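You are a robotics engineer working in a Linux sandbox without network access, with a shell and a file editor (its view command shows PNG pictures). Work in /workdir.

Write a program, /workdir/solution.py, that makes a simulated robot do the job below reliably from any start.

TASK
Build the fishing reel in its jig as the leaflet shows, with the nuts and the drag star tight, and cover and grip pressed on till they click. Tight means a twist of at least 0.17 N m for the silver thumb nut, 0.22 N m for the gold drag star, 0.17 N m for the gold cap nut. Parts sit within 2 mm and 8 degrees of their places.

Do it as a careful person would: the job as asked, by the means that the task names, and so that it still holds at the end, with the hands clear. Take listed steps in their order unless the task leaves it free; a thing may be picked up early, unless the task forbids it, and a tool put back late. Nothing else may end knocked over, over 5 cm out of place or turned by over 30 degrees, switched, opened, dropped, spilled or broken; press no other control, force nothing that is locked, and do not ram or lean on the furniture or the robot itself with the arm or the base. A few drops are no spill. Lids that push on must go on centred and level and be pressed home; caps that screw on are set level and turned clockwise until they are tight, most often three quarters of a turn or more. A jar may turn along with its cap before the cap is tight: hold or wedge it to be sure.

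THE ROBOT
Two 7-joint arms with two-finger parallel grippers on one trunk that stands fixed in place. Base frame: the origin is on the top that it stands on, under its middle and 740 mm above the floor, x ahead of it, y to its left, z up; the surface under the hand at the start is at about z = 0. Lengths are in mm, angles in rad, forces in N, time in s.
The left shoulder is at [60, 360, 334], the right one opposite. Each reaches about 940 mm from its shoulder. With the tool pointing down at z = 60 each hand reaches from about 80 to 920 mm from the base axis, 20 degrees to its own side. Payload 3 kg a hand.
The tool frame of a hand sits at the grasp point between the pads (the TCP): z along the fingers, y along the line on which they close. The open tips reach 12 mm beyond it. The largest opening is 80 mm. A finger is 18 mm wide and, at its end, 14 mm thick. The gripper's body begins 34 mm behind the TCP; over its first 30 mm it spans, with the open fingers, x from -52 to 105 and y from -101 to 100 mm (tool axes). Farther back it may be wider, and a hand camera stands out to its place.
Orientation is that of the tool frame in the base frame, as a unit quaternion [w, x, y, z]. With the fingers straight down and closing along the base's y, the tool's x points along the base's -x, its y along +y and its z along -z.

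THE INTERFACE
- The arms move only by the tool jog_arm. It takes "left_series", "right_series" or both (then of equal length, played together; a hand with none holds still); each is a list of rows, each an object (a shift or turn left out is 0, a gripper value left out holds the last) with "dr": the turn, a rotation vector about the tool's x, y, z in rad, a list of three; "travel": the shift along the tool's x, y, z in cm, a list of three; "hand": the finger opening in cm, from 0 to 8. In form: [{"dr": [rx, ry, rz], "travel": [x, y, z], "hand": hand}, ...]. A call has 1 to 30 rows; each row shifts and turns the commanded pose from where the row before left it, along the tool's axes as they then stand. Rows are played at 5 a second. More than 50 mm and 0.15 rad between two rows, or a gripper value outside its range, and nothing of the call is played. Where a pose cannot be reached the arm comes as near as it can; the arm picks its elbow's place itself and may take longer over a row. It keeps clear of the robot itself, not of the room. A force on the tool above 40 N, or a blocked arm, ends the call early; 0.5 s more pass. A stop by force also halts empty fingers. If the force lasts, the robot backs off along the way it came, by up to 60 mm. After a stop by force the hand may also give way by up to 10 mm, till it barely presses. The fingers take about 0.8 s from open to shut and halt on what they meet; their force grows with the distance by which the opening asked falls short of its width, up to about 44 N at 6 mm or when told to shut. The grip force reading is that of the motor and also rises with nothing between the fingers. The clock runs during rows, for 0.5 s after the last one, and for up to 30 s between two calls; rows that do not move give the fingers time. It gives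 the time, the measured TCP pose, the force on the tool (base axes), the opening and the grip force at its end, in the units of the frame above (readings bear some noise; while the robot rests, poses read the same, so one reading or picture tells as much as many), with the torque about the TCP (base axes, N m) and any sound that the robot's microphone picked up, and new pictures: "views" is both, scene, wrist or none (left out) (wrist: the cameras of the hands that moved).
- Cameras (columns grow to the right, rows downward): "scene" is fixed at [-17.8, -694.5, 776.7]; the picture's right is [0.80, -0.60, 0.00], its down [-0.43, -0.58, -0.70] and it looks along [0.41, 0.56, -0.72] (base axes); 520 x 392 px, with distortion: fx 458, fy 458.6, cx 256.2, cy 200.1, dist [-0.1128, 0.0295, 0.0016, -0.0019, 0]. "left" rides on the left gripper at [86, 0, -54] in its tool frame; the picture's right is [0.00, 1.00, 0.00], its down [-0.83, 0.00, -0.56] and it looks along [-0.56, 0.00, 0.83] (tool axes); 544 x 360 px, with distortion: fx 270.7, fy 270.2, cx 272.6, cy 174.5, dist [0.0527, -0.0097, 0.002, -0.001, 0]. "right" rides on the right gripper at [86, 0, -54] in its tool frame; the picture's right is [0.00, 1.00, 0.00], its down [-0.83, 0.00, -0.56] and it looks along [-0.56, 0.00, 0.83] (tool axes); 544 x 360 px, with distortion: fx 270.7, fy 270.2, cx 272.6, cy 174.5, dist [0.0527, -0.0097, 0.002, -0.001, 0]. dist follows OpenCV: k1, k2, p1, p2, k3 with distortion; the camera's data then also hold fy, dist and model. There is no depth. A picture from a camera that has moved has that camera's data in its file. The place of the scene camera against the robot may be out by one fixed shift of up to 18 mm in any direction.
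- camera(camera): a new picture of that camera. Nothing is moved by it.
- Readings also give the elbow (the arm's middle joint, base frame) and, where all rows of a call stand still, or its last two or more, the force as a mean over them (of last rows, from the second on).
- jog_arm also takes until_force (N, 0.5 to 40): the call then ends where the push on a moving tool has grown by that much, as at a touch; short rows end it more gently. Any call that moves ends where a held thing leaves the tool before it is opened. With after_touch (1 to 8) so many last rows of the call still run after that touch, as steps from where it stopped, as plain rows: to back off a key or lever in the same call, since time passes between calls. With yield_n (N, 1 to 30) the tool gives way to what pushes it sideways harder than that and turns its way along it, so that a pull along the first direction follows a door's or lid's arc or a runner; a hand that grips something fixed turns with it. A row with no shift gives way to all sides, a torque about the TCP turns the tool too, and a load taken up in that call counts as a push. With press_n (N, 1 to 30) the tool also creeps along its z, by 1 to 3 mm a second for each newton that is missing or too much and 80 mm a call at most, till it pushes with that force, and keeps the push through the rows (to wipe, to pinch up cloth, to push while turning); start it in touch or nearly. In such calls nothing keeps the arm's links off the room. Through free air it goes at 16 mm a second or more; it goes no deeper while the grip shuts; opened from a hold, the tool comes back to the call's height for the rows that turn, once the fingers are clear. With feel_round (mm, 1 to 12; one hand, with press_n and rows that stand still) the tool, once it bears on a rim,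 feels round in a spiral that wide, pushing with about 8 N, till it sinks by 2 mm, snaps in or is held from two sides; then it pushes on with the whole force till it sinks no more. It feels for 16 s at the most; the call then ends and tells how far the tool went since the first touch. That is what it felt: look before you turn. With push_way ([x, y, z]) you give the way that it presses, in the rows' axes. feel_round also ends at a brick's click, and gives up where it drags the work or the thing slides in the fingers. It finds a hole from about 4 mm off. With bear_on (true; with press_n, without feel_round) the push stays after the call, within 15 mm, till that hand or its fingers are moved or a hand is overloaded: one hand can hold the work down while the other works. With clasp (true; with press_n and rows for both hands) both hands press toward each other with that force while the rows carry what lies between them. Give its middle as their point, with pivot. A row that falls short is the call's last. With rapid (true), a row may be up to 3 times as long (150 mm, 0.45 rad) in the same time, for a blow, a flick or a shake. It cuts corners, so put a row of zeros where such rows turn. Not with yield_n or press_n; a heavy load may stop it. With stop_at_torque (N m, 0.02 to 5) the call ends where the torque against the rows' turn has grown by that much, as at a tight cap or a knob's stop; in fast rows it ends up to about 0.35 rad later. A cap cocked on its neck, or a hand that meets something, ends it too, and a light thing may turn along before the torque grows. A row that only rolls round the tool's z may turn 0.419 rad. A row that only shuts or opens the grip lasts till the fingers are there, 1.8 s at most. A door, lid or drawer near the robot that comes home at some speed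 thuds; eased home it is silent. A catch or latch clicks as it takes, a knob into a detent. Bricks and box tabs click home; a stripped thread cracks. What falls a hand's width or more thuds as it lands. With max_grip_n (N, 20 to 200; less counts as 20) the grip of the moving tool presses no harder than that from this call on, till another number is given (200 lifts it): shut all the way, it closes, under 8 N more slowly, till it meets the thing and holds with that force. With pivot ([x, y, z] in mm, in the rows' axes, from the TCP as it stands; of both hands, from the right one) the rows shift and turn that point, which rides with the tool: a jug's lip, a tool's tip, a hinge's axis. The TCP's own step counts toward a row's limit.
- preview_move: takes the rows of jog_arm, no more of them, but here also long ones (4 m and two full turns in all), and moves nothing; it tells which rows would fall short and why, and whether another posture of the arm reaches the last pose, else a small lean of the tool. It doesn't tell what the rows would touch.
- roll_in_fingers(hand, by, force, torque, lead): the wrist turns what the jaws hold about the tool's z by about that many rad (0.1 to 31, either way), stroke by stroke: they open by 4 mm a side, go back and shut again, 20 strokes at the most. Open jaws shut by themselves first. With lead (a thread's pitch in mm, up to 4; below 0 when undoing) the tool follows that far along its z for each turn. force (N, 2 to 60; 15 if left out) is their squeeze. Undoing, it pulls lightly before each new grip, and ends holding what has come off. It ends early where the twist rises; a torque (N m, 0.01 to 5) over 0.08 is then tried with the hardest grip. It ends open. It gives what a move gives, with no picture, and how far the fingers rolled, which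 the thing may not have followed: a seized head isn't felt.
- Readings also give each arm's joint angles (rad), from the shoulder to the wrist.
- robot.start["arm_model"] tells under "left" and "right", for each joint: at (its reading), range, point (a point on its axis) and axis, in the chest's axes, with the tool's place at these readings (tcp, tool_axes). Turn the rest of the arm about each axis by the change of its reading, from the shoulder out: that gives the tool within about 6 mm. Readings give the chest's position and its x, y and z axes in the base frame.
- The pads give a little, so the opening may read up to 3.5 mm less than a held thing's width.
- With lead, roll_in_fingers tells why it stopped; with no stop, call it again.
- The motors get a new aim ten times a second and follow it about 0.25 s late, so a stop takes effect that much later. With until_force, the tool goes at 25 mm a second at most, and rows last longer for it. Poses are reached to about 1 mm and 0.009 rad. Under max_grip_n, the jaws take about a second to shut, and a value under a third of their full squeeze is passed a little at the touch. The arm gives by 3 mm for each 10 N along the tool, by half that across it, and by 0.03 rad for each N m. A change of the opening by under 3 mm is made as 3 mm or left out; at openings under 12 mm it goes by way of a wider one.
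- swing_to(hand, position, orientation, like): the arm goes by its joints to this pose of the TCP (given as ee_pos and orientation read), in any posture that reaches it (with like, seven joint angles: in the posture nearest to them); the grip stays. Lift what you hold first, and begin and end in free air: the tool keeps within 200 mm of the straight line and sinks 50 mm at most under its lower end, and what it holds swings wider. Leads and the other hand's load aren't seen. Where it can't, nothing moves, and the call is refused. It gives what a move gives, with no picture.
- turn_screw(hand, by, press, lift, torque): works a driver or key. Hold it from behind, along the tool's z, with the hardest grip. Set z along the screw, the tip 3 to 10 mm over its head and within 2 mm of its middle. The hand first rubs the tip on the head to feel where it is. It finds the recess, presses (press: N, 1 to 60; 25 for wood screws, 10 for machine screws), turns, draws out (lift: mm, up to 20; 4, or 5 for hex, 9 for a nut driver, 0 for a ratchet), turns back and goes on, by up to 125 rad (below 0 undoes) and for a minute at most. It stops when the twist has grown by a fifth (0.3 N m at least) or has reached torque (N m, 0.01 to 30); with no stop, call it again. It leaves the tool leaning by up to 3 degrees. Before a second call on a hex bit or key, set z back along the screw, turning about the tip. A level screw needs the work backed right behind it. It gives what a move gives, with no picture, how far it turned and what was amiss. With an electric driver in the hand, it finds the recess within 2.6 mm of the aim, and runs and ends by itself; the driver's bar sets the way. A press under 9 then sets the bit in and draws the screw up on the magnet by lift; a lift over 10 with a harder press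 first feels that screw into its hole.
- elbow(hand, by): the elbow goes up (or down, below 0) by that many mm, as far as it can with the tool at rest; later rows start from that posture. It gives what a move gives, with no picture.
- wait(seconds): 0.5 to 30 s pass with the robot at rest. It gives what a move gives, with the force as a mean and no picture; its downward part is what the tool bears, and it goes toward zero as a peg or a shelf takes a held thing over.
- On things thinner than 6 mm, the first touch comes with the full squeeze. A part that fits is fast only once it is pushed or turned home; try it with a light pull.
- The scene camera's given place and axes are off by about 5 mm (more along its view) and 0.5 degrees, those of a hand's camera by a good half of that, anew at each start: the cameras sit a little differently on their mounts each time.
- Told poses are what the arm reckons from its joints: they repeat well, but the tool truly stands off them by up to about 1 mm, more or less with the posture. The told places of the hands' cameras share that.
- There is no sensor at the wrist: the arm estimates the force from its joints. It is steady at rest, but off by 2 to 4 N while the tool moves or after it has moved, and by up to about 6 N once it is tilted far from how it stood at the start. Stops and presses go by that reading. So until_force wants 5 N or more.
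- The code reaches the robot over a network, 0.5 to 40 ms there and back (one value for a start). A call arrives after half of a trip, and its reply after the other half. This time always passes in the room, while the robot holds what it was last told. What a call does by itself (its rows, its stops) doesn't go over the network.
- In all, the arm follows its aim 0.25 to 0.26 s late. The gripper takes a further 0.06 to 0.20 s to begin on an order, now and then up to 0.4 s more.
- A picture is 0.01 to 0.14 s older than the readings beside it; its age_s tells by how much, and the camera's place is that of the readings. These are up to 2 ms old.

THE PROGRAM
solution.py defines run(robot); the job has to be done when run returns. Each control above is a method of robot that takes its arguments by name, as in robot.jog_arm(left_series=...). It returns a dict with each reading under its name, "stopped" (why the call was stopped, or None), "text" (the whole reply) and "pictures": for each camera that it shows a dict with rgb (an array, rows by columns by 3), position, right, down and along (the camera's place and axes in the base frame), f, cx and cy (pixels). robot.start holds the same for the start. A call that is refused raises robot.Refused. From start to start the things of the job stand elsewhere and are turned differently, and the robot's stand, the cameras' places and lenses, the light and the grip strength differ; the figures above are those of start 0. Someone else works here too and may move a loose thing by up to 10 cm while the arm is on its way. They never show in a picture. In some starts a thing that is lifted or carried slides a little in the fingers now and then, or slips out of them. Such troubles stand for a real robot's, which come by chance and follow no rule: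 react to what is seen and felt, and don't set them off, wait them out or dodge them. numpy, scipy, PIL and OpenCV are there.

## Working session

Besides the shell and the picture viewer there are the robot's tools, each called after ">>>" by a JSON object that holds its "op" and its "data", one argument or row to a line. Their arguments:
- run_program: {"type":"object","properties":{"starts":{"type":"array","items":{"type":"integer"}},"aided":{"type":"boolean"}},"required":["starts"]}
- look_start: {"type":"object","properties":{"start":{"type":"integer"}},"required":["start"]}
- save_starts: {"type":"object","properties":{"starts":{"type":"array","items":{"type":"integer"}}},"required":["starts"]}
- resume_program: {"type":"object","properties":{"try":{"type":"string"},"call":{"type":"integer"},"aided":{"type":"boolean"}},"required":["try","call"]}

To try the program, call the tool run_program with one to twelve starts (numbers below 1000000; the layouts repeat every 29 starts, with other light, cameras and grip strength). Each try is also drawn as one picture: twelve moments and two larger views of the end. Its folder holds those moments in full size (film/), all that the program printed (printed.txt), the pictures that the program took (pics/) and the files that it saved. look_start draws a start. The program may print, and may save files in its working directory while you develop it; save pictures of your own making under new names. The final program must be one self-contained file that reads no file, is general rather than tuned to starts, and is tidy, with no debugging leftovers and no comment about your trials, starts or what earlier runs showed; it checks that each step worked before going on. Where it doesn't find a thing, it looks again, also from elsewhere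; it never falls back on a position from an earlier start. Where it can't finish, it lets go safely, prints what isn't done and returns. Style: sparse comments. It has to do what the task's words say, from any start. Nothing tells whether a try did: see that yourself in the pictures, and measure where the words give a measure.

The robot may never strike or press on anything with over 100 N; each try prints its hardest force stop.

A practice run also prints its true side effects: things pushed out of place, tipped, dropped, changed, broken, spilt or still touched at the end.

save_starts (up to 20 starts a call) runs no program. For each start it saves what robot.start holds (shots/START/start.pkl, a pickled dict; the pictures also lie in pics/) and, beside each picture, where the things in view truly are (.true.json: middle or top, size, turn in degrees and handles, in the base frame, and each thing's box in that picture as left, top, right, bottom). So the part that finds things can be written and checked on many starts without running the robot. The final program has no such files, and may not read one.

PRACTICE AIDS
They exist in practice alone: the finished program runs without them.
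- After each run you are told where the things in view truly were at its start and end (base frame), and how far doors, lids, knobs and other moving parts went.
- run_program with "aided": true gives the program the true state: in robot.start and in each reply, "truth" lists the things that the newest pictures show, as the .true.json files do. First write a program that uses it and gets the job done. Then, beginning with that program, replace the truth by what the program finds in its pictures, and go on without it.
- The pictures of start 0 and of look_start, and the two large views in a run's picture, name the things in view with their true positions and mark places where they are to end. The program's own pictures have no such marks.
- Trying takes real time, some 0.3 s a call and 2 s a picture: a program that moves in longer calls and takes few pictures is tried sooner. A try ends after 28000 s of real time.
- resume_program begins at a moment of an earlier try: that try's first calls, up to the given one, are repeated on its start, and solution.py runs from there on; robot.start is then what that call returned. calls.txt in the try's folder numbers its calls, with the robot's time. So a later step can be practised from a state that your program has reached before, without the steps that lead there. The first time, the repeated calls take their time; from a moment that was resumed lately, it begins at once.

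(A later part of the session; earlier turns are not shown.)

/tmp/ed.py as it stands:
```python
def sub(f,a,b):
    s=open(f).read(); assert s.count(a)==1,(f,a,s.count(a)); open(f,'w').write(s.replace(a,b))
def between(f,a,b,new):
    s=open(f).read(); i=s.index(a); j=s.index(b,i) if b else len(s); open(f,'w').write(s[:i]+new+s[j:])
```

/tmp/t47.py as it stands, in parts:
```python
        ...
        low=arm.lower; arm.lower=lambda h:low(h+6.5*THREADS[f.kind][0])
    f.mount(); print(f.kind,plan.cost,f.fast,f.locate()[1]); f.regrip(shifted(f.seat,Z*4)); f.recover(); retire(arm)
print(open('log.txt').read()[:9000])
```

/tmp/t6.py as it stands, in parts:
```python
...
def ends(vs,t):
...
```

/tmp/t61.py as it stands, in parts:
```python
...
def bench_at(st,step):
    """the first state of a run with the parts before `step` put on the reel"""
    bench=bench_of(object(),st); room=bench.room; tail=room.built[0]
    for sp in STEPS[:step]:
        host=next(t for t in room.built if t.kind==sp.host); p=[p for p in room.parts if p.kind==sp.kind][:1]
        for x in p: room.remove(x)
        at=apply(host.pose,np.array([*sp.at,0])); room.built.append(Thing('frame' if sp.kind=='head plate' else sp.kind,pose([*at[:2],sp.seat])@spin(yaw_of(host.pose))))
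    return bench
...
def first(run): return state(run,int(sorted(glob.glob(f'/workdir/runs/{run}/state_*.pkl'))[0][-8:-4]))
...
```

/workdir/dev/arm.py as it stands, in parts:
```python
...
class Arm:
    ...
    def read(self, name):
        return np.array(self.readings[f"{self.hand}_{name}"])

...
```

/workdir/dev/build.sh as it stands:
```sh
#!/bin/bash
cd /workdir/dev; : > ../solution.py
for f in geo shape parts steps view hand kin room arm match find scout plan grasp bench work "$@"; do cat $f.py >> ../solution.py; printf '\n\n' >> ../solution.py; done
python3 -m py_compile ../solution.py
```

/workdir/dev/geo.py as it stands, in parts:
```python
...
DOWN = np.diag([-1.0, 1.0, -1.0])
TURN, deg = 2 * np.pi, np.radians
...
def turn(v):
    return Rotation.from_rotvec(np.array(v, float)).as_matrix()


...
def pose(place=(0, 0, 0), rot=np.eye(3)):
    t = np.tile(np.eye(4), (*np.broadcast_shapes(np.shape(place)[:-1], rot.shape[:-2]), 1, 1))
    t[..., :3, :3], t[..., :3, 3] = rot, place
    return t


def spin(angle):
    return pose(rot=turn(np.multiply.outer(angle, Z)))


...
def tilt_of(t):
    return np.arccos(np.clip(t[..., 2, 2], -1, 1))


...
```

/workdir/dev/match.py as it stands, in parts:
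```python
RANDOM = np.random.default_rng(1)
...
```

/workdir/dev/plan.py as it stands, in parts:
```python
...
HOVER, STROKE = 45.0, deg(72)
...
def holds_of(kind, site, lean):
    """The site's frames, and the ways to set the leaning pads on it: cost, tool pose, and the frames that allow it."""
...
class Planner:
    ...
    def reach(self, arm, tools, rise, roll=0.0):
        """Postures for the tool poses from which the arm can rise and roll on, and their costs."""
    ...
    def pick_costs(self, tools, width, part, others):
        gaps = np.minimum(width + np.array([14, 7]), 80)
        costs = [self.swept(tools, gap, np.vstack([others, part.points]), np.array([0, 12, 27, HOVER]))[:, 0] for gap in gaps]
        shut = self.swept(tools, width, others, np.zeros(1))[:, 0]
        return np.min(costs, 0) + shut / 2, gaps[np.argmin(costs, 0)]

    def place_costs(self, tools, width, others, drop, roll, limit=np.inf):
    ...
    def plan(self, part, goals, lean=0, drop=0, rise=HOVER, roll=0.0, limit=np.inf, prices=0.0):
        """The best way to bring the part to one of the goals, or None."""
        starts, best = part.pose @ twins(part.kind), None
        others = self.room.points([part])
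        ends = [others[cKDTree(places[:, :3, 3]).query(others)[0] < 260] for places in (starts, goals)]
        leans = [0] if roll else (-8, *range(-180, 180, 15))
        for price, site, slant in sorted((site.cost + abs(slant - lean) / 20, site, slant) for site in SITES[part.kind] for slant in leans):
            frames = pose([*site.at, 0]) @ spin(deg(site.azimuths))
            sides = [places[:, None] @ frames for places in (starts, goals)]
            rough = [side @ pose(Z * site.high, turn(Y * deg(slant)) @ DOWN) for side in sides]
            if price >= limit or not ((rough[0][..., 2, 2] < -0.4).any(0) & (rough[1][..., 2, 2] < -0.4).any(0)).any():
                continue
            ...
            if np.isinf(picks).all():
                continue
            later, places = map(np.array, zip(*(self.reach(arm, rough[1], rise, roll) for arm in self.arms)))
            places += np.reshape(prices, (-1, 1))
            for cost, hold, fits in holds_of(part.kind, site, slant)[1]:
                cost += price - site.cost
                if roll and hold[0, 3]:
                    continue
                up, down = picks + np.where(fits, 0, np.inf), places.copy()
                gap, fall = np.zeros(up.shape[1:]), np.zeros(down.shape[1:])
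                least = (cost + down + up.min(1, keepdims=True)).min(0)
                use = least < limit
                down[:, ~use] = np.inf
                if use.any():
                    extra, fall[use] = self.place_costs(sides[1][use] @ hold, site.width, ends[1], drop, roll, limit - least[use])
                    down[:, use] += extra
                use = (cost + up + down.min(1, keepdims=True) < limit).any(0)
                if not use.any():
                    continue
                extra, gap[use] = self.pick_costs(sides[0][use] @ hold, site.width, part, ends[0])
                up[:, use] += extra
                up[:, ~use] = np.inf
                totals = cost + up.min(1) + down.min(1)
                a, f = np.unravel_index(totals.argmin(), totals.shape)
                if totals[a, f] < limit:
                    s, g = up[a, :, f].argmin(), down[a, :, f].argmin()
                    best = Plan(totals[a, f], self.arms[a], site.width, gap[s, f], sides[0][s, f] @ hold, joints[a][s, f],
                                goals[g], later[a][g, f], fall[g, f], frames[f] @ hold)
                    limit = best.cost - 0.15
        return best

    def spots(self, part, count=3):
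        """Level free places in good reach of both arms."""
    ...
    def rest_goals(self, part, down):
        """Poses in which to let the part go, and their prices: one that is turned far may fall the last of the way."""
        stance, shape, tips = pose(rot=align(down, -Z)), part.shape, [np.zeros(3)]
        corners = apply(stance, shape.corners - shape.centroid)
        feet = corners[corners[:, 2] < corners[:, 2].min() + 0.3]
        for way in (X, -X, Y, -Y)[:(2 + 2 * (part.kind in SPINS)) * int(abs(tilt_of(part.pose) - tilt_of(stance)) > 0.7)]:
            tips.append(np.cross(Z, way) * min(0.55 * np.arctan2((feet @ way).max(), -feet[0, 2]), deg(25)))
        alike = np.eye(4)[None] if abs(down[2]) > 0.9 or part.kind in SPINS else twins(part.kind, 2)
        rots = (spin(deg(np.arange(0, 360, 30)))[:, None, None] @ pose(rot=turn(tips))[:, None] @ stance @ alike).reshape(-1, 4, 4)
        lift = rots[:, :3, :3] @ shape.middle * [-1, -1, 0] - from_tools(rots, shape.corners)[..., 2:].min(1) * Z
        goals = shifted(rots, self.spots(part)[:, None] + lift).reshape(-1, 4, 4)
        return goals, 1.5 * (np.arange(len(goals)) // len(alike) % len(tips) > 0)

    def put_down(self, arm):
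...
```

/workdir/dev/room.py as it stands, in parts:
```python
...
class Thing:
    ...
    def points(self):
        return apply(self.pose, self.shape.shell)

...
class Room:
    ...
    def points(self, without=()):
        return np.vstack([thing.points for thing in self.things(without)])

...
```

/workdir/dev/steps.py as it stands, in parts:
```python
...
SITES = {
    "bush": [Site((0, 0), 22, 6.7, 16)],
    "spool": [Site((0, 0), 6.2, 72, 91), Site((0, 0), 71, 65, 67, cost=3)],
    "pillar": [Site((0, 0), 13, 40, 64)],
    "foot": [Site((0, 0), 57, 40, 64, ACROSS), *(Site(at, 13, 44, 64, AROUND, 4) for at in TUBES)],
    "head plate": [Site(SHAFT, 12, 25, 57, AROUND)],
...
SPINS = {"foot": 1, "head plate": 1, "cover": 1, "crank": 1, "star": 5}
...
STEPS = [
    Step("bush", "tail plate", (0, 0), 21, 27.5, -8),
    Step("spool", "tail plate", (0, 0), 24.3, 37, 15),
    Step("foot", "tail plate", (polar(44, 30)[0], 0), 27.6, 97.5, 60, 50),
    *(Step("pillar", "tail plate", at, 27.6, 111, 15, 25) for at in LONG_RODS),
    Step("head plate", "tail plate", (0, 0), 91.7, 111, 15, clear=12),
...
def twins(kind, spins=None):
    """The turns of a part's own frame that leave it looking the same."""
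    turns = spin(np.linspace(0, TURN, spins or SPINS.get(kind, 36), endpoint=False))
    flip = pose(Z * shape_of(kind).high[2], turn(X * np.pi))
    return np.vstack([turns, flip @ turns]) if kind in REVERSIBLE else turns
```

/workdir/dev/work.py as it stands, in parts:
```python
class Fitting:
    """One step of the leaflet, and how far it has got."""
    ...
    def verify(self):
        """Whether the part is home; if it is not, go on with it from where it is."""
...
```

```bash
cd /workdir/dev; cat > /tmp/t62.py <<'EOF'
__name__='x'
exec(open('/tmp/t61.py').read())
bench=bench_at(first('027_start8'),0); part=[p for p in bench.room.parts if p.kind=='bush'][0]; f=Fitting(STEPS[0],bench); P=f.planner
goals,prices=P.rest_goals(part,-Z); print(len(goals),np.degrees(tilt_of(goals[:6])),goals[:3,:3,3],P.spots(part))
site=SITES['bush'][0]; starts=part.pose@twins('bush'); others=bench.room.points([part])
for lean in (45,60,75,-45,-60,-75):
    fr,H=holds_of('bush',site,lean); n=0; res=[]
    for cost,hold,fits in H:
        t=starts@hold; ok=t[:,2,2]<-0.4
        pc=P.pick_costs(t[ok],site.width,part,others)[0] if ok.any() else np.array([np.inf])
        g=goals[:36]@hold; pl=P.place_costs(g,site.width,others,3,0)[0]
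        res.append((cost,*hold[[0,2],3],pc.min(),pl.min()))
    res=np.array(res); print(lean,len(H),np.isfinite(res[:,3]).sum(),np.isfinite(res[:,4]).sum(),np.isfinite(res[:,3:]).all(1).sum())
    print(res[np.isfinite(res[:,3:]).all(1)][:5])
    rough=[s@pose(Z*site.high,turn(Y*deg(lean))@DOWN) for s in (starts,goals)]
    for a in bench.arms: print('  reach',a.hand,[np.isfinite(P.reach(a,r,HOVER)[1]).sum() for r in rough])
EOF
time python3 /tmp/t62.py
```

```text
108 [ 0.   20.57 20.57  0.   20.57 20.57] [[420.   -10.09   0.  ]
 [417.19 -10.09   2.57]
 [422.81 -10.09   2.57]] [[420.   -10.09   0.  ]
 [420.    79.91   0.  ]
 [405.   184.91  10.  ]]
45 66 0 45 0
[]
  reach left [0, 71]
  reach right [0, 70]
60 69 22 43 19
[[ 0.21  6.   14.7   1.36  0.  ]
 [ 0.28  6.   13.2   1.28  0.18]
 [ 0.31  6.   16.2   1.44  0.88]
 [ 0.36  6.   11.7   1.2   1.06]
 [ 0.45  6.   17.7   1.52  0.88]]
  reach left [1, 46]
  reach right [0, 45]
75 69 21 1 1
[[ 2.49  9.   22.2   0.    1.47]]
  reach left [2, 18]
  reach right [2, 17]
-45 66 1 45 0
[]
  reach left [1, 62]
  reach right [2, 60]
-60 69 22 0 0
[]
  reach left [2, 38]
  reach right [4, 36]
-75 69 21 0 0
[]
  reach left [3, 15]
  reach right [3, 12]
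real	0m13.458s
user	0m14.423s
sys	0m0.169s
```

```bash
cd /workdir/dev; python3 - <<'EOF'
exec(open('/tmp/ed.py').read())
sub('plan.py','''        starts, best = part.pose @ twins(part.kind), None
''','''        uphill = np.arctan2(part.pose[2, 1], part.pose[2, 0]) * (part.kind not in SPINS)
        starts, best = part.pose @ spin(uphill) @ twins(part.kind), None
''')
between('plan.py','''                up, down = picks + np.where''','''                totals = cost + up''','''                up, down = costs = picks + np.where(fits, 0, np.inf), places.copy()
                gap, fall = np.zeros(up.shape[1:]), np.zeros(down.shape[1:])
                for k in np.argsort([np.isfinite(side).sum() for side in costs]):
                    least = (cost + costs[k] + costs[1 - k].min(1, keepdims=True)).min(0)
                    use = least < limit
                    costs[k][:, ~use], tools = np.inf, sides[k][use] @ hold
                    if use.any():
                        if k:
                            extra, fall[use] = self.place_costs(tools, site.width, ends[1], drop, roll, limit - least[use])
                        else:
                            extra, gap[use] = self.pick_costs(tools, site.width, part, ends[0])
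                        costs[k][:, use] += extra
''')
sub('plan.py','''        return goals, 1.5 * (np.arange(len(goals)) // len(alike) % len(tips) > 0)
''','''        prices = 1.5 * (np.arange(len(goals) // len(alike)) % len(tips) > 0) + RANDOM.random(len(goals) // len(alike))
        if len(alike) > 1:
            righting = goals @ pose(shape.middle + 6 * X, turn(Y * deg(60)) @ DOWN)
            costs = np.array([self.reach(arm, righting, HOVER)[1] for arm in self.arms]).reshape(2, len(prices), -1)
            prices += np.minimum(costs.min(2), 5).sum(0) + np.minimum(costs.min((0, 2)), 10)
        return goals, np.repeat(prices, len(alike))
''')
EOF
./build.sh devlib devrun; time timeout 560 python3 /tmp/t61.py
```

```text
027_start8 bush [230.72 252.2   10.83] 92.0 True ['rest c5.6 r t90 lean2 cpu12 -> t90', 'rest c7.0 l t21 lean-30 cpu10 -> t21', 'direct c3.6 l t0 lean-8 cpu9']
027_start9 crank [ 443. -395.    9.] 90.0 True ['rest c17.9 r t25 lean0 cpu36 -> t25', 'direct c2.3 l t0 lean15 cpu3']
027_start0 grip [345.34 -90.67  16.76] 134.0 True ['rest c10.6 r t90 lean0 cpu31 -> t90', 'direct c2.6 l t0 lean45 cpu2']
027_start14 grip [ 281.83 -367.34   16.42] 131.0 True ['rest c5.9 l t90 lean41 cpu6 -> t90', 'direct c2.6 l t0 lean45 cpu3']
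027_start5 sleeve [ 401.84 -433.09   16.07] 31.0 True ['direct c1.7 r t0 lean2 cpu2']
027_start5 nut [237.19 153.45  12.31] 56.0 True ['rest c1.5 r t0 lean56 cpu3 -> t0', 'direct c0.7 r t0 lean0 cpu0']
027_start5 nut [388.09 333.03  17.06] 0.0 True ['direct c1.0 l t0 lean0 cpu0']
real	2m3.223s
user	2m4.258s
sys	0m0.280s
```

```bash
cd /workdir/dev; sed -i 's/f.locate()\[1\]/f.locate([])[1]/' /tmp/t47.py; cat >> /tmp/t47.py <<'EOF'
open('log.txt','w')
f.verify(); print(f.left_at, bench.missing); print(open('log.txt').read()[:3000])
EOF
time timeout 560 python3 /tmp/t47.py 2>&1 | cut -c1-170 | grep -v "   push\|held" | head -150
```

```text
nut 0.5206851531955118 True False
star 0.6437931034482757 True False
grip 1.0593751986133533 False False
cover 5.274795133766624 False True
[11]   gap 25.00 25 0.00 (-0.00 0.00 -0.00) (1.00 1.10 -0.40)
[18]   host frame (0.01 -0.03 -0.04) (0.04 -0.01 -0.05) (0.24 0.21 0.20 0.16 0.17) yaw -0.58 <2.8 -1.9 34.0 y-96.0 t4>
[21]    lower 0.00 (1.00 1.10 -0.40) False {'arm_model': {'left': {'at': [0.35709, -0.05201, 0.07522, 2.20837, 0.00419, 0.98506, 0.43022], 'range': [[-2.86234, 2.86234], 
[21]   inserted (0.00 -0.00 6.50) drop 0.00 inside 7.80
[21]   screw (0.00 88.00) 6.50 (1.09 0.12 0.00 2.55 -0.00 0.47 -0.99)
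[26]    stroke 0.00 88.00 False 0.24 25.00 0.00 (1.00 1.10 -0.40) -0.03 5.45 ()
[31]    stroke 0.00 88.00 False 0.49 25.00 0.00 (1.00 1.10 -0.40) -0.03 5.20 ()
[36]    stroke 0.00 88.00 False 0.73 25.00 0.00 (1.00 1.10 -0.40) -0.03 4.96 ()
[40]    stroke 0.00 88.00 False 0.98 25.00 0.00 (1.00 1.10 -0.40) -0.03 4.72 
[44]    stroke 0.00 88.00 False 1.22 25.00 0.00 (1.00 1.10 -0.40) -0.03 4.47 
[48]    stroke 0.00 88.00 False 1.47 25.00 0.00 (1.00 1.10 -0.40) -0.03 4.23 
[52]    stroke 0.00 88.00 False 1.71 25.00 0.00 (1.00 1.10 -0.40) -0.03 3.98 
[56]    stroke 0.00 88.00 False 1.96 25.00 0.00 (1.00 1.10 -0.40) -0.03 3.74 
[60]    stroke 0.00 88.00 False 2.20 25.00 0.00 (1.00 1.10 -0.40) -0.03 3.49 
[64]    stroke 0.00 88.00 False 2.44 25.00 0.00 (1.00 1.10 -0.40) -0.03 3.25 
[68]    stroke 0.00 88.00 False 2.69 25.00 0.00 (1.00 1.10 -0.40) -0.03 3.00 
[72]    stroke 0.00 88.00 False 2.93 25.00 0.00 (1.00 1.10 -0.40) -0.03 2.76 
[76]    stroke 0.00 88.00 False 3.18 25.00 0.00 (1.00 1.10 -0.40) -0.03 2.52 
[80]    stroke 0.00 88.00 False 3.42 25.00 0.00 (1.00 1.10 -0.40) -0.03 2.27 
[84]    stroke 0.00 88.00 False 3.67 25.00 0.00 (1.00 1.10 -0.40) -0.03 2.03 
[88]    stroke 0.00 88.00 False 3.91 25.00 0.00 (1.00 1.10 -0.40) -0.03 1.78 
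[92]    stroke 0.00 88.00 False 4.16 25.00 0.00 (1.00 1.10 -0.40) -0.03 1.54 
[96]    stroke 0.00 88.00 False 4.40 25.00 0.00 (1.00 1.10 -0.40) -0.03 1.29 
[100]    stroke 0.00 88.00 False 4.64 25.00 0.00 (1.00 1.10 -0.40) -0.03 1.05 
[104]    stroke 0.00 88.00 False 4.89 25.00 0.00 (1.00 1.10 -0.40) -0.03 0.80 
[108]    stroke 0.00 88.00 False 5.13 25.00 0.00 (1.00 1.10 -0.40) -0.03 0.56 
[112]    stroke 0.00 88.00 False 5.38 25.00 0.00 (1.00 1.10 -0.40) -0.03 0.32 
[116]    stroke 0.00 88.00 False 5.62 25.00 0.00 (1.00 1.10 -0.40) -0.03 0.07 
[120]    stroke 0.00 28.00 False 5.70 25.00 0.00 (1.00 1.10 -0.40) -0.03 0.20 
[125]    stroke 0.00 72.00 False 5.90 25.00 0.00 (1.00 1.10 -0.40) -0.03 -0.15 ()
[130]    stroke 0.00 72.00 False 6.10 25.00 0.00 (1.00 1.10 -0.40) -0.03 -0.35 ()
[135]    stroke 0.00 43.20 True 6.22 25.00 0.00 (1.00 1.10 -0.40) -0.03 -0.27 ()
[140]    stroke 0.00 7.20 True 6.24 25.00 0.00 (1.00 1.10 -0.40) -0.03 -0.05 ()
[145]    stroke 0.00 7.20 True 6.26 25.00 0.00 (1.00 1.10 -0.40) -0.03 -0.05 ()
[150]    stroke 0.00 72.00 False 6.46 25.00 0.00 (1.00 1.10 -0.40) -0.03 -0.45 ()
[155]    stroke 0.00 72.00 False 6.66 25.00 0.00 (1.00 1.10 -0.40) -0.03 -0.45 ()
[162]   host frame (-0.02 0.20 0.01) (0.00 -0.00 -0.05) (0.25 0.24 0.25 0.24 0.24) yaw -0.63 <2.9 -2.1 34.0 y-96.0 t4>
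[162]   check (0.00 4.50 6.00 7.50) (0.00 0.00 0.00 0.00) 0 (0.00 0.00 0.00) true <-50.6 83.4 -101.7 y-68.0 t0>
[168]   gap 25.00 25 0.00 (0.00 0.00 0.00) (1.00 1.10 -0.40)
[170]    lower 0.00 (1.00 1.10 -0.40) False {'arm_model': {'left': {'at': [0.35709, -0.05201, 0.07522, 2.20837, 0.00419, 0.98506, 0.43022], 'range': [[-2.86234, 2.86234],
[170]   inserted (-0.00 -0.00 6.50) drop 0.00 inside 7.80
[170]   screw (0.00 88.00) 6.50 (1.09 0.12 0.00 2.55 -0.00 0.47 -0.99)
[175]    stroke 0.00 88.00 False 0.24 25.00 0.00 (1.00 1.10 -0.40) -0.03 5.45 ()
[180]    stroke 0.00 88.00 False 0.49 25.00 0.00 (1.00 1.10 -0.40) -0.03 5.20 ()
[185]    stroke 0.00 88.00 False 0.73 25.00 0.00 (1.00 1.10 -0.40) -0.03 4.96 ()
[189]    stroke 0.00 88.00 False 0.98 25.00 0.00 (1.00 1.10 -0.40) -0.03 4.72 
[193]    stroke 0.00 88.00 False 1.22 25.00 0.00 (1.00 1.10 -0.40) -0.03 4.47 
[197]    stroke 0.00 88.00 False 1.47 25.00 0.00 (1.00 1.10 -0.40) -0.03 4.23 
[201]    stroke 0.00 88.00 False 1.71 25.00 0.00 (1.00 1.10 -0.40) -0.03 3.98 
[205]    stroke 0.00 88.00 False 1.96 25.00 0.00 (1.00 1.10 -0.40) -0.03 3.74 
[209]    stroke 0.00 88.00 False 2.20 25.00 0.00 (1.00 1.10 -0.40) -0.03 3.49 
[213]    stroke 0.00 88.00 False 2.44 25.00 0.00 (1.00 1.10 -0.40) -0.03 3.25 
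[217]    stroke 0.00 88.00 False 2.69 25.00 0.00 (1.00 1.10 -0.40) -0.03 3.00 
[221]    stroke 0.00 88.00 False 2.93 25.00 0.00 (1.00 1.10 -0.40) -0.03 2.76 
[225]    stroke 0.00 88.00 False 3.18 25.00 0.00 (1.00 1.10 -0.40) -0.03 2.52 
[229]    stroke 0.00 88.00 False 3.42 25.00 0.00 (1.00 1.10 -0.40) -0.03 2.27 
[233]    stroke 0.00 88.00 False 3.67 25.00 0.00 (1.00 1.10 -0.40) -0.03 2.03 
[237]    stroke 0.00 88.00 False 3.91 25.00 0.00 (1.00 1.10 -0.40) -0.03 1.78 
[241]    stroke 0.00 88.00 False 4.16 25.00 0.00 (1.00 1.10 -0.40) -0.03 1.54 
[245]    stroke 0.00 88.00 False 4.40 25.00 0.00 (1.00 1.10 -0.40) -0.03 1.29 
[249]    stroke 0.00 88.00 False 4.64 25.00 0.00 (1.00 1.10 -0.40) -0.03 1.05 
[253]    stroke 0.00 88.00 False 4.89 25.00 0.00 (1.00 1.10 -0.40) -0.03 0.80 
[257]    stroke 0.00 88.00 False 5.13 25.00 0.00 (1.00 1.10 -0.40) -0.03 0.56 
[261]    stroke 0.00 88.00 False 5.38 25.00 0.00 (1.00 1.10 -0.40) -0.03 0.32 
[265]    stroke 0.00 88.00 False 5.62 25.00 0.00 (1.00 1.10 -0.40) -0.03 0.07 
[269]    stroke 0.00 28.00 False 5.70 25.00 0.00 (1.00 1.10 -0.40) -0.03 0.20 
[274]    stroke 0.00 7.20 True 5.72 25.00 0.00 (1.00 1.10 -0.40) -0.03 0.25 ()
[279]    stroke 0.00 7.20 True 5.74 25.00 0.00 (1.00 1.10 -0.40) -0.03 0.23 ()
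[284]    stroke 0.00 7.20 True 5.76 25.00 0.00 (1.00 1.10 -0.40) -0.03 0.21 ()
[289]    stroke 0.00 72.00 False 5.96 25.00 0.00 (1.00 1.10 -0.40) -0.03 -0.21 ()
[2
None ['cover']
[1160]   host frame (-0.06 -0.04 0.03) (0.02 0.00 -0.09) (0.25 0.21 0.21 0.17 0.17) yaw -2.31 <0.4 -0.5 -0.1 y-93.0 t0>
[1160]   check (-0.10 3.06 6.08 4.34 9.00) (0.30 0.31 0.24 0.33 0.27) 0 (-0.05 -0.06 -0.10) true <159.1 -7.1 -101.1 y-144.0 t0>
[1167]   host frame (-0.06 -0.09 0.05) (0.00 -0.01 0.14) (0.24 0.21 0.20 0.17 0.17) yaw -2.17 <0.5 -0.4 -0.2 y-93.0 t0>
[1167]   check (-0.02 6.07 4.41 7.63) (0.27 0.27 0.30 0.26) 0 (-0.05 0.05 -0.02) true <159.1 -7.1 -101.2 y-144.0 t0>

real	0m56.036s
user	0m57.379s
sys	0m0.266s
```

```bash
cd /workdir/dev; ./build.sh devlib devrun; mkdir -p old/ctx7; cp *.py old/ctx7/
free -m
```

```text
               total        used        free      shared  buff/cache   available
Mem:            3984         275        3793          13          79        3709
Swap:              0           0           0
```

>>> {"op": "run_program", "data": {
  "starts": [29,34,37,38,43,45],
  "aided": true
}}

```text
start 29: the program ran to its end; ended at 2846 s after 1949 calls; force stops 1, the hardest at 43 N; side effects: none; picture: runs/028_start29/film.png
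truly, at the start (base frame, mm): brass spool bush middle [210.0, -129.0, 8.0], turned -63.0 degrees; green braid spool middle [347.0, 353.0, 56.0], turned 180.0 degrees; reel foot middle [232.0, 447.0, 13.0], turned 167.0 degrees; frame pillar middle [267.0, 255.0, 42.0], turned -95.0 degrees; frame pillar middle [262.0, 200.0, 42.0], turned -95.0 degrees; reel head plate middle [380.0, 201.0, 48.0], turned 68.0 degrees; brass main gear middle [65.0, -143.0, 5.0], turned -150.0 degrees; black drag washer middle [350.0, -140.0, 19.0], turned -90.0 degrees; steel drag washer middle [350.0, -210.0, 20.0], turned -90.0 degrees; black drag washer middle [350.0, -280.0, 19.0], turned -90.0 degrees; flanged drag sleeve middle [502.0, -337.0, 9.0], turned 18.0 degrees; crank arm middle [421.0, -356.0, 31.0], turned -129.0 degrees; silver thumb nut middle [221.0, 289.0, 9.0], turned 52.0 degrees; silver thumb nut middle [456.0, 398.0, 17.0], turned 108.0 degrees; black gear cover middle [412.0, -252.0, 23.0], turned -164.0 degrees; gold drag star middle [288.0, -422.0, 16.0], turned -4.0 degrees
truly, at the end (base frame, mm): green braid spool middle [285.0, 1.0, 70.0], turned 52.0 degrees; reel foot middle [329.0, -1.0, 60.0], turned 87.0 degrees; frame pillar middle [268.0, -40.0, 60.0], turned 30.0 degrees; reel head plate middle [285.0, 1.0, 129.0], turned -93.0 degrees; crank arm middle [283.0, 0.0, 166.0], turned -96.0 degrees; silver thumb nut middle [268.0, -39.0, 109.0], turned -74.0 degrees; silver thumb nut middle [272.0, 43.0, 109.0], turned -89.0 degrees; black gear cover middle [267.0, 2.0, 114.0], turned -93.0 degrees; gold drag star middle [258.0, 2.0, 143.0], turned -169.0 degrees; gold cap nut middle [260.0, 2.0, 166.0], turned -131.0 degrees; black crank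 grip middle [321.0, -4.0, 175.0], turned -174.0 degrees
end at step 19

start 34: the program ran to its end; ended at 3030 s after 1977 calls; force stops 2, the hardest at 50 N; side effects: boat tail tipped; boat tail was pushed out of place; picture: runs/028_start34/film.png
truly, at the start (base frame, mm): brass spool bush middle [195.0, 231.0, 8.0], turned 30.0 degrees; green braid spool middle [506.0, 364.0, 46.0], turned 97.0 degrees; reel foot middle [133.0, 474.0, 13.0], turned 117.0 degrees; frame pillar middle [283.0, 260.0, 42.0], turned -90.0 degrees; frame pillar middle [283.0, 205.0, 42.0], turned -90.0 degrees; reel head plate middle [420.0, 185.0, 48.0], turned -91.0 degrees; steel pinion middle [433.0, -277.0, 16.0], turned 94.0 degrees; brass main gear middle [493.0, -311.0, 5.0], turned -104.0 degrees; black drag washer middle [350.0, -140.0, 19.0], turned -90.0 degrees; steel drag washer middle [350.0, -210.0, 20.0], turned -90.0 degrees; black drag washer middle [350.0, -280.0, 19.0], turned -90.0 degrees; flanged drag sleeve middle [402.0, -433.0, 15.0], turned 142.0 degrees; crank arm middle [281.0, -413.0, 25.0], turned -48.0 degrees; silver thumb nut middle [237.0, 153.0, 11.0], turned -116.0 degrees; silver thumb nut middle [388.0, 333.0, 17.0], turned -18.0 degrees; black gear cover middle [422.0, 36.0, 13.0], turned 74.0 degrees
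truly, at the end (base frame, mm): green braid spool middle [235.0, 512.0, 51.0], turned -126.0 degrees; reel foot middle [256.0, 522.0, 90.0], turned 54.0 degrees; frame pillar middle [218.0, 470.0, 58.0], turned -127.0 degrees; reel head plate middle [187.0, 546.0, 52.0], turned -126.0 degrees; flanged drag sleeve middle [180.0, 537.0, 29.0], turned 54.0 degrees; crank arm middle [281.0, -413.0, 25.0], turned -48.0 degrees; silver thumb nut middle [179.0, 499.0, 58.0], turned 54.0 degrees; black gear cover middle [195.0, 531.0, 36.0], turned -126.0 degrees; gold drag star middle [164.0, 547.0, 28.0], turned -126.0 degrees; gold cap nut middle [414.0, -26.0, 7.0], turned 27.0 degrees; black crank grip middle [158.0, -282.0, 16.0], turned -129.0 degrees
end at step 15

start 37: the program ran to its end; ended at 2588 s after 1727 calls; force stops 1, the hardest at 48 N; side effects: none; picture: runs/028_start37/film.png
truly, at the start (base frame, mm): brass spool bush middle [230.0, 252.0, 11.0], turned -87.0 degrees; green braid spool middle [362.0, 500.0, 47.0], turned 66.0 degrees; reel foot middle [278.0, 209.0, 23.0], turned 0.0 degrees; frame pillar middle [283.0, 310.0, 42.0], turned -90.0 degrees; frame pillar middle [283.0, 255.0, 42.0], turned -90.0 degrees; reel head plate middle [586.0, 446.0, 38.0], turned -175.0 degrees; brass main gear middle [75.0, -37.0, 5.0], turned -83.0 degrees; black drag washer middle [358.0, -98.0, 19.0], turned -89.0 degrees; steel drag washer middle [358.0, -168.0, 20.0], turned -89.0 degrees; black drag washer middle [359.0, -238.0, 19.0], turned -89.0 degrees; flanged drag sleeve middle [214.0, -389.0, 9.0], turned -13.0 degrees; crank arm middle [499.0, -280.0, 15.0], turned -18.0 degrees; silver thumb nut middle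 [223.0, 400.0, 7.0], turned 65.0 degrees; silver thumb nut middle [294.0, 378.0, 17.0], turned 95.0 degrees; black gear cover middle [131.0, 64.0, 13.0], turned -5.0 degrees; gold drag star middle [188.0, -221.0, 6.0], turned -93.0 degrees
truly, at the end (base frame, mm): green braid spool middle [285.0, 51.0, 70.0], turned 96.0 degrees; reel foot middle [329.0, 49.0, 60.0], turned 87.0 degrees; frame pillar middle [272.0, 93.0, 60.0], turned 164.0 degrees; frame pillar middle [267.0, 11.0, 60.0], turned -173.0 degrees; reel head plate middle [285.0, 51.0, 129.0], turned -93.0 degrees; flanged drag sleeve middle [260.0, 52.0, 128.0], turned -46.0 degrees; crank arm middle [283.0, 52.0, 166.0], turned -93.0 degrees; silver thumb nut middle [272.0, 93.0, 109.0], turned -3.0 degrees; silver thumb nut middle [268.0, 10.0, 109.0], turned 170.0 degrees; black gear cover middle [267.0, 52.0, 114.0], turned -93.0 degrees; gold drag star middle [262.0, 52.0, 143.0], turned -9.0 degrees; gold cap nut middle [260.0, 52.0, 166.0], turned 143.0 degrees; black crank grip middle [321.0, 50.0, 175.0], turned -53.0 degrees
end at step 19

start 38: the program ran to its end; ended at 2390 s after 1549 calls; force stops 0; side effects: none; picture: runs/028_start38/film.png
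truly, at the start (base frame, mm): brass spool bush middle [340.0, 385.0, 18.0], turned -21.0 degrees; green braid spool middle [207.0, 366.0, 46.0], turned 134.0 degrees; frame pillar middle [283.0, 310.0, 42.0], turned -90.0 degrees; frame pillar middle [283.0, 255.0, 42.0], turned -90.0 degrees; reel head plate middle [393.0, 177.0, 48.0], turned 104.0 degrees; brass main gear middle [145.0, 78.0, 5.0], turned 13.0 degrees; black drag washer middle [345.0, -81.0, 19.0], turned -88.0 degrees; steel drag washer middle [347.0, -151.0, 20.0], turned -88.0 degrees; black drag washer middle [349.0, -221.0, 19.0], turned -88.0 degrees; flanged drag sleeve middle [202.0, -71.0, 9.0], turned -109.0 degrees; crank arm middle [444.0, -395.0, 9.0], turned 134.0 degrees; silver thumb nut middle [411.0, 76.0, 7.0], turned 148.0 degrees; silver thumb nut middle [396.0, 284.0, 17.0], turned -157.0 degrees; black gear cover middle [278.0, -193.0, 23.0], turned 96.0 degrees; gold drag star middle [428.0, -232.0, 16.0], turned -41.0 degrees; gold cap nut middle [284.0, -356.0, 17.0], turned -138.0 degrees
truly, at the end (base frame, mm): green braid spool middle [285.0, 51.0, 70.0], turned 168.0 degrees; reel foot middle [329.0, 49.0, 60.0], turned 87.0 degrees; frame pillar middle [267.0, 11.0, 60.0], turned -120.0 degrees; reel head plate middle [285.0, 51.0, 129.0], turned -93.0 degrees; flanged drag sleeve middle [259.0, 52.0, 128.0], turned 7.0 degrees; crank arm middle [283.0, 50.0, 166.0], turned -96.0 degrees; silver thumb nut middle [268.0, 11.0, 110.0], turned 64.0 degrees; silver thumb nut middle [272.0, 93.0, 109.0], turned 79.0 degrees; black gear cover middle [267.0, 52.0, 114.0], turned -93.0 degrees; gold drag star middle [262.0, 52.0, 143.0], turned 7.0 degrees; gold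 cap nut middle [260.0, 52.0, 166.0], turned -73.0 degrees; black crank grip middle [321.0, 46.0, 175.0], turned 66.0 degrees
end at step 19

start 43: the program ran to its end; ended at 2757 s after 1381 calls; force stops 0; side effects: none; picture: runs/028_start43/film.png
truly, at the start (base frame, mm): brass spool bush middle [450.0, 37.0, 8.0], turned 26.0 degrees; green braid spool middle [184.0, 504.0, 46.0], turned 139.0 degrees; reel foot middle [117.0, 181.0, 13.0], turned 95.0 degrees; frame pillar middle [268.0, 357.0, 42.0], turned -92.0 degrees; frame pillar middle [265.0, 302.0, 42.0], turned -92.0 degrees; reel head plate middle [381.0, 259.0, 48.0], turned -92.0 degrees; steel pinion middle [410.0, 51.0, 6.0], turned -148.0 degrees; brass main gear middle [54.0, -234.0, 5.0], turned 129.0 degrees; black drag washer middle [355.0, -56.0, 19.0], turned -90.0 degrees; steel drag washer middle [355.0, -126.0, 20.0], turned -90.0 degrees; black drag washer middle [355.0, -196.0, 19.0], turned -90.0 degrees; flanged drag sleeve middle [414.0, -181.0, 19.0], turned 85.0 degrees; crank arm middle [358.0, -362.0, 15.0], turned -101.0 degrees; silver thumb nut middle [326.0, 541.0, 7.0], turned 91.0 degrees; silver thumb nut middle [294.0, 190.0, 9.0], turned -39.0 degrees; black gear cover middle [427.0, 135.0, 13.0], turned 8.0 degrees
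truly, at the end (base frame, mm): green braid spool middle [285.0, 101.0, 70.0], turned 101.0 degrees; reel foot middle [329.0, 99.0, 60.0], turned 87.0 degrees; frame pillar middle [268.0, 61.0, 60.0], turned -17.0 degrees; reel head plate middle [284.0, 101.0, 129.0], turned -93.0 degrees; steel pinion middle [285.0, 101.0, 108.0], turned 161.0 degrees; brass main gear middle [260.0, 102.0, 107.0], turned -125.0 degrees; steel drag washer middle [260.0, 102.0, 116.0], turned 158.0 degrees; black drag washer middle [260.0, 102.0, 118.0], turned -13.0 degrees; flanged drag sleeve middle [259.0, 103.0, 128.0], turned 17.0 degrees; crank arm middle [358.0, -362.0, 15.0], turned -101.0 degrees; silver thumb nut middle [268.0, 61.0, 109.0], turned -62.0 degrees; silver thumb nut middle [272.0, 143.0, 109.0], turned -108.0 degrees; black gear cover middle [427.0, 135.0, 13.0], turned 8.0 degrees; gold drag star middle [173.0, -101.0, 6.0], turned -136.0 degrees; gold cap nut middle [477.0, -315.0, 13.0], turned -63.0 degrees; black crank grip middle [281.0, -366.0, 14.0], turned 1.0 degrees
end at step 14

start 45: the program ran to its end; ended at 1469 s after 581 calls; force stops 0; side effects: none; picture: runs/028_start45/film.png
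truly, at the start (base frame, mm): brass spool bush middle [402.0, 559.0, 8.0], turned 161.0 degrees; green braid spool middle [248.0, 227.0, 54.0], turned -179.0 degrees; reel foot middle [110.0, 549.0, 13.0], turned 59.0 degrees; frame pillar middle [283.0, 360.0, 42.0], turned -90.0 degrees; frame pillar middle [283.0, 305.0, 42.0], turned -90.0 degrees; reel head plate middle [400.0, 267.0, 48.0], turned -90.0 degrees; steel pinion middle [338.0, 182.0, 6.0], turned 102.0 degrees; brass main gear middle [433.0, -165.0, 15.0], turned -169.0 degrees; black drag washer middle [350.0, -40.0, 19.0], turned -90.0 degrees; steel drag washer middle [350.0, -110.0, 20.0], turned -90.0 degrees; black drag washer middle [350.0, -180.0, 19.0], turned -90.0 degrees; flanged drag sleeve middle [456.0, -48.0, 19.0], turned 1.0 degrees; crank arm middle [316.0, -44.0, 25.0], turned 45.0 degrees; silver thumb nut middle [184.0, 270.0, 7.0], turned 168.0 degrees; silver thumb nut middle [353.0, 542.0, 7.0], turned -84.0 degrees; black gear cover middle [337.0, -332.0, 21.0], turned -51.0 degrees
truly, at the end (base frame, mm): green braid spool middle [285.0, 100.0, 70.0], turned -179.0 degrees; reel foot middle [110.0, 549.0, 13.0], turned 59.0 degrees; frame pillar middle [283.0, 360.0, 42.0], turned -90.0 degrees; frame pillar middle [283.0, 305.0, 42.0], turned -90.0 degrees; reel head plate middle [400.0, 267.0, 48.0], turned -90.0 degrees; steel pinion middle [338.0, 182.0, 6.0], turned 102.0 degrees; brass main gear middle [433.0, -165.0, 15.0], turned -169.0 degrees; black drag washer middle [350.0, -40.0, 19.0], turned -90.0 degrees; steel drag washer middle [350.0, -110.0, 20.0], turned -90.0 degrees; black drag washer middle [350.0, -180.0, 19.0], turned -90.0 degrees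; flanged drag sleeve middle [456.0, -48.0, 19.0], turned 1.0 degrees; crank arm middle [316.0, -44.0, 25.0], turned 45.0 degrees; silver thumb nut middle [184.0, 270.0, 7.0], turned 168.0 degrees; silver thumb nut middle [353.0, 542.0, 7.0], turned -84.0 degrees; black gear cover middle [337.0, -332.0, 21.0], turned -51.0 degrees; gold drag star middle [110.0, 13.0, 6.0], turned 85.0 degrees
end at step 2
```

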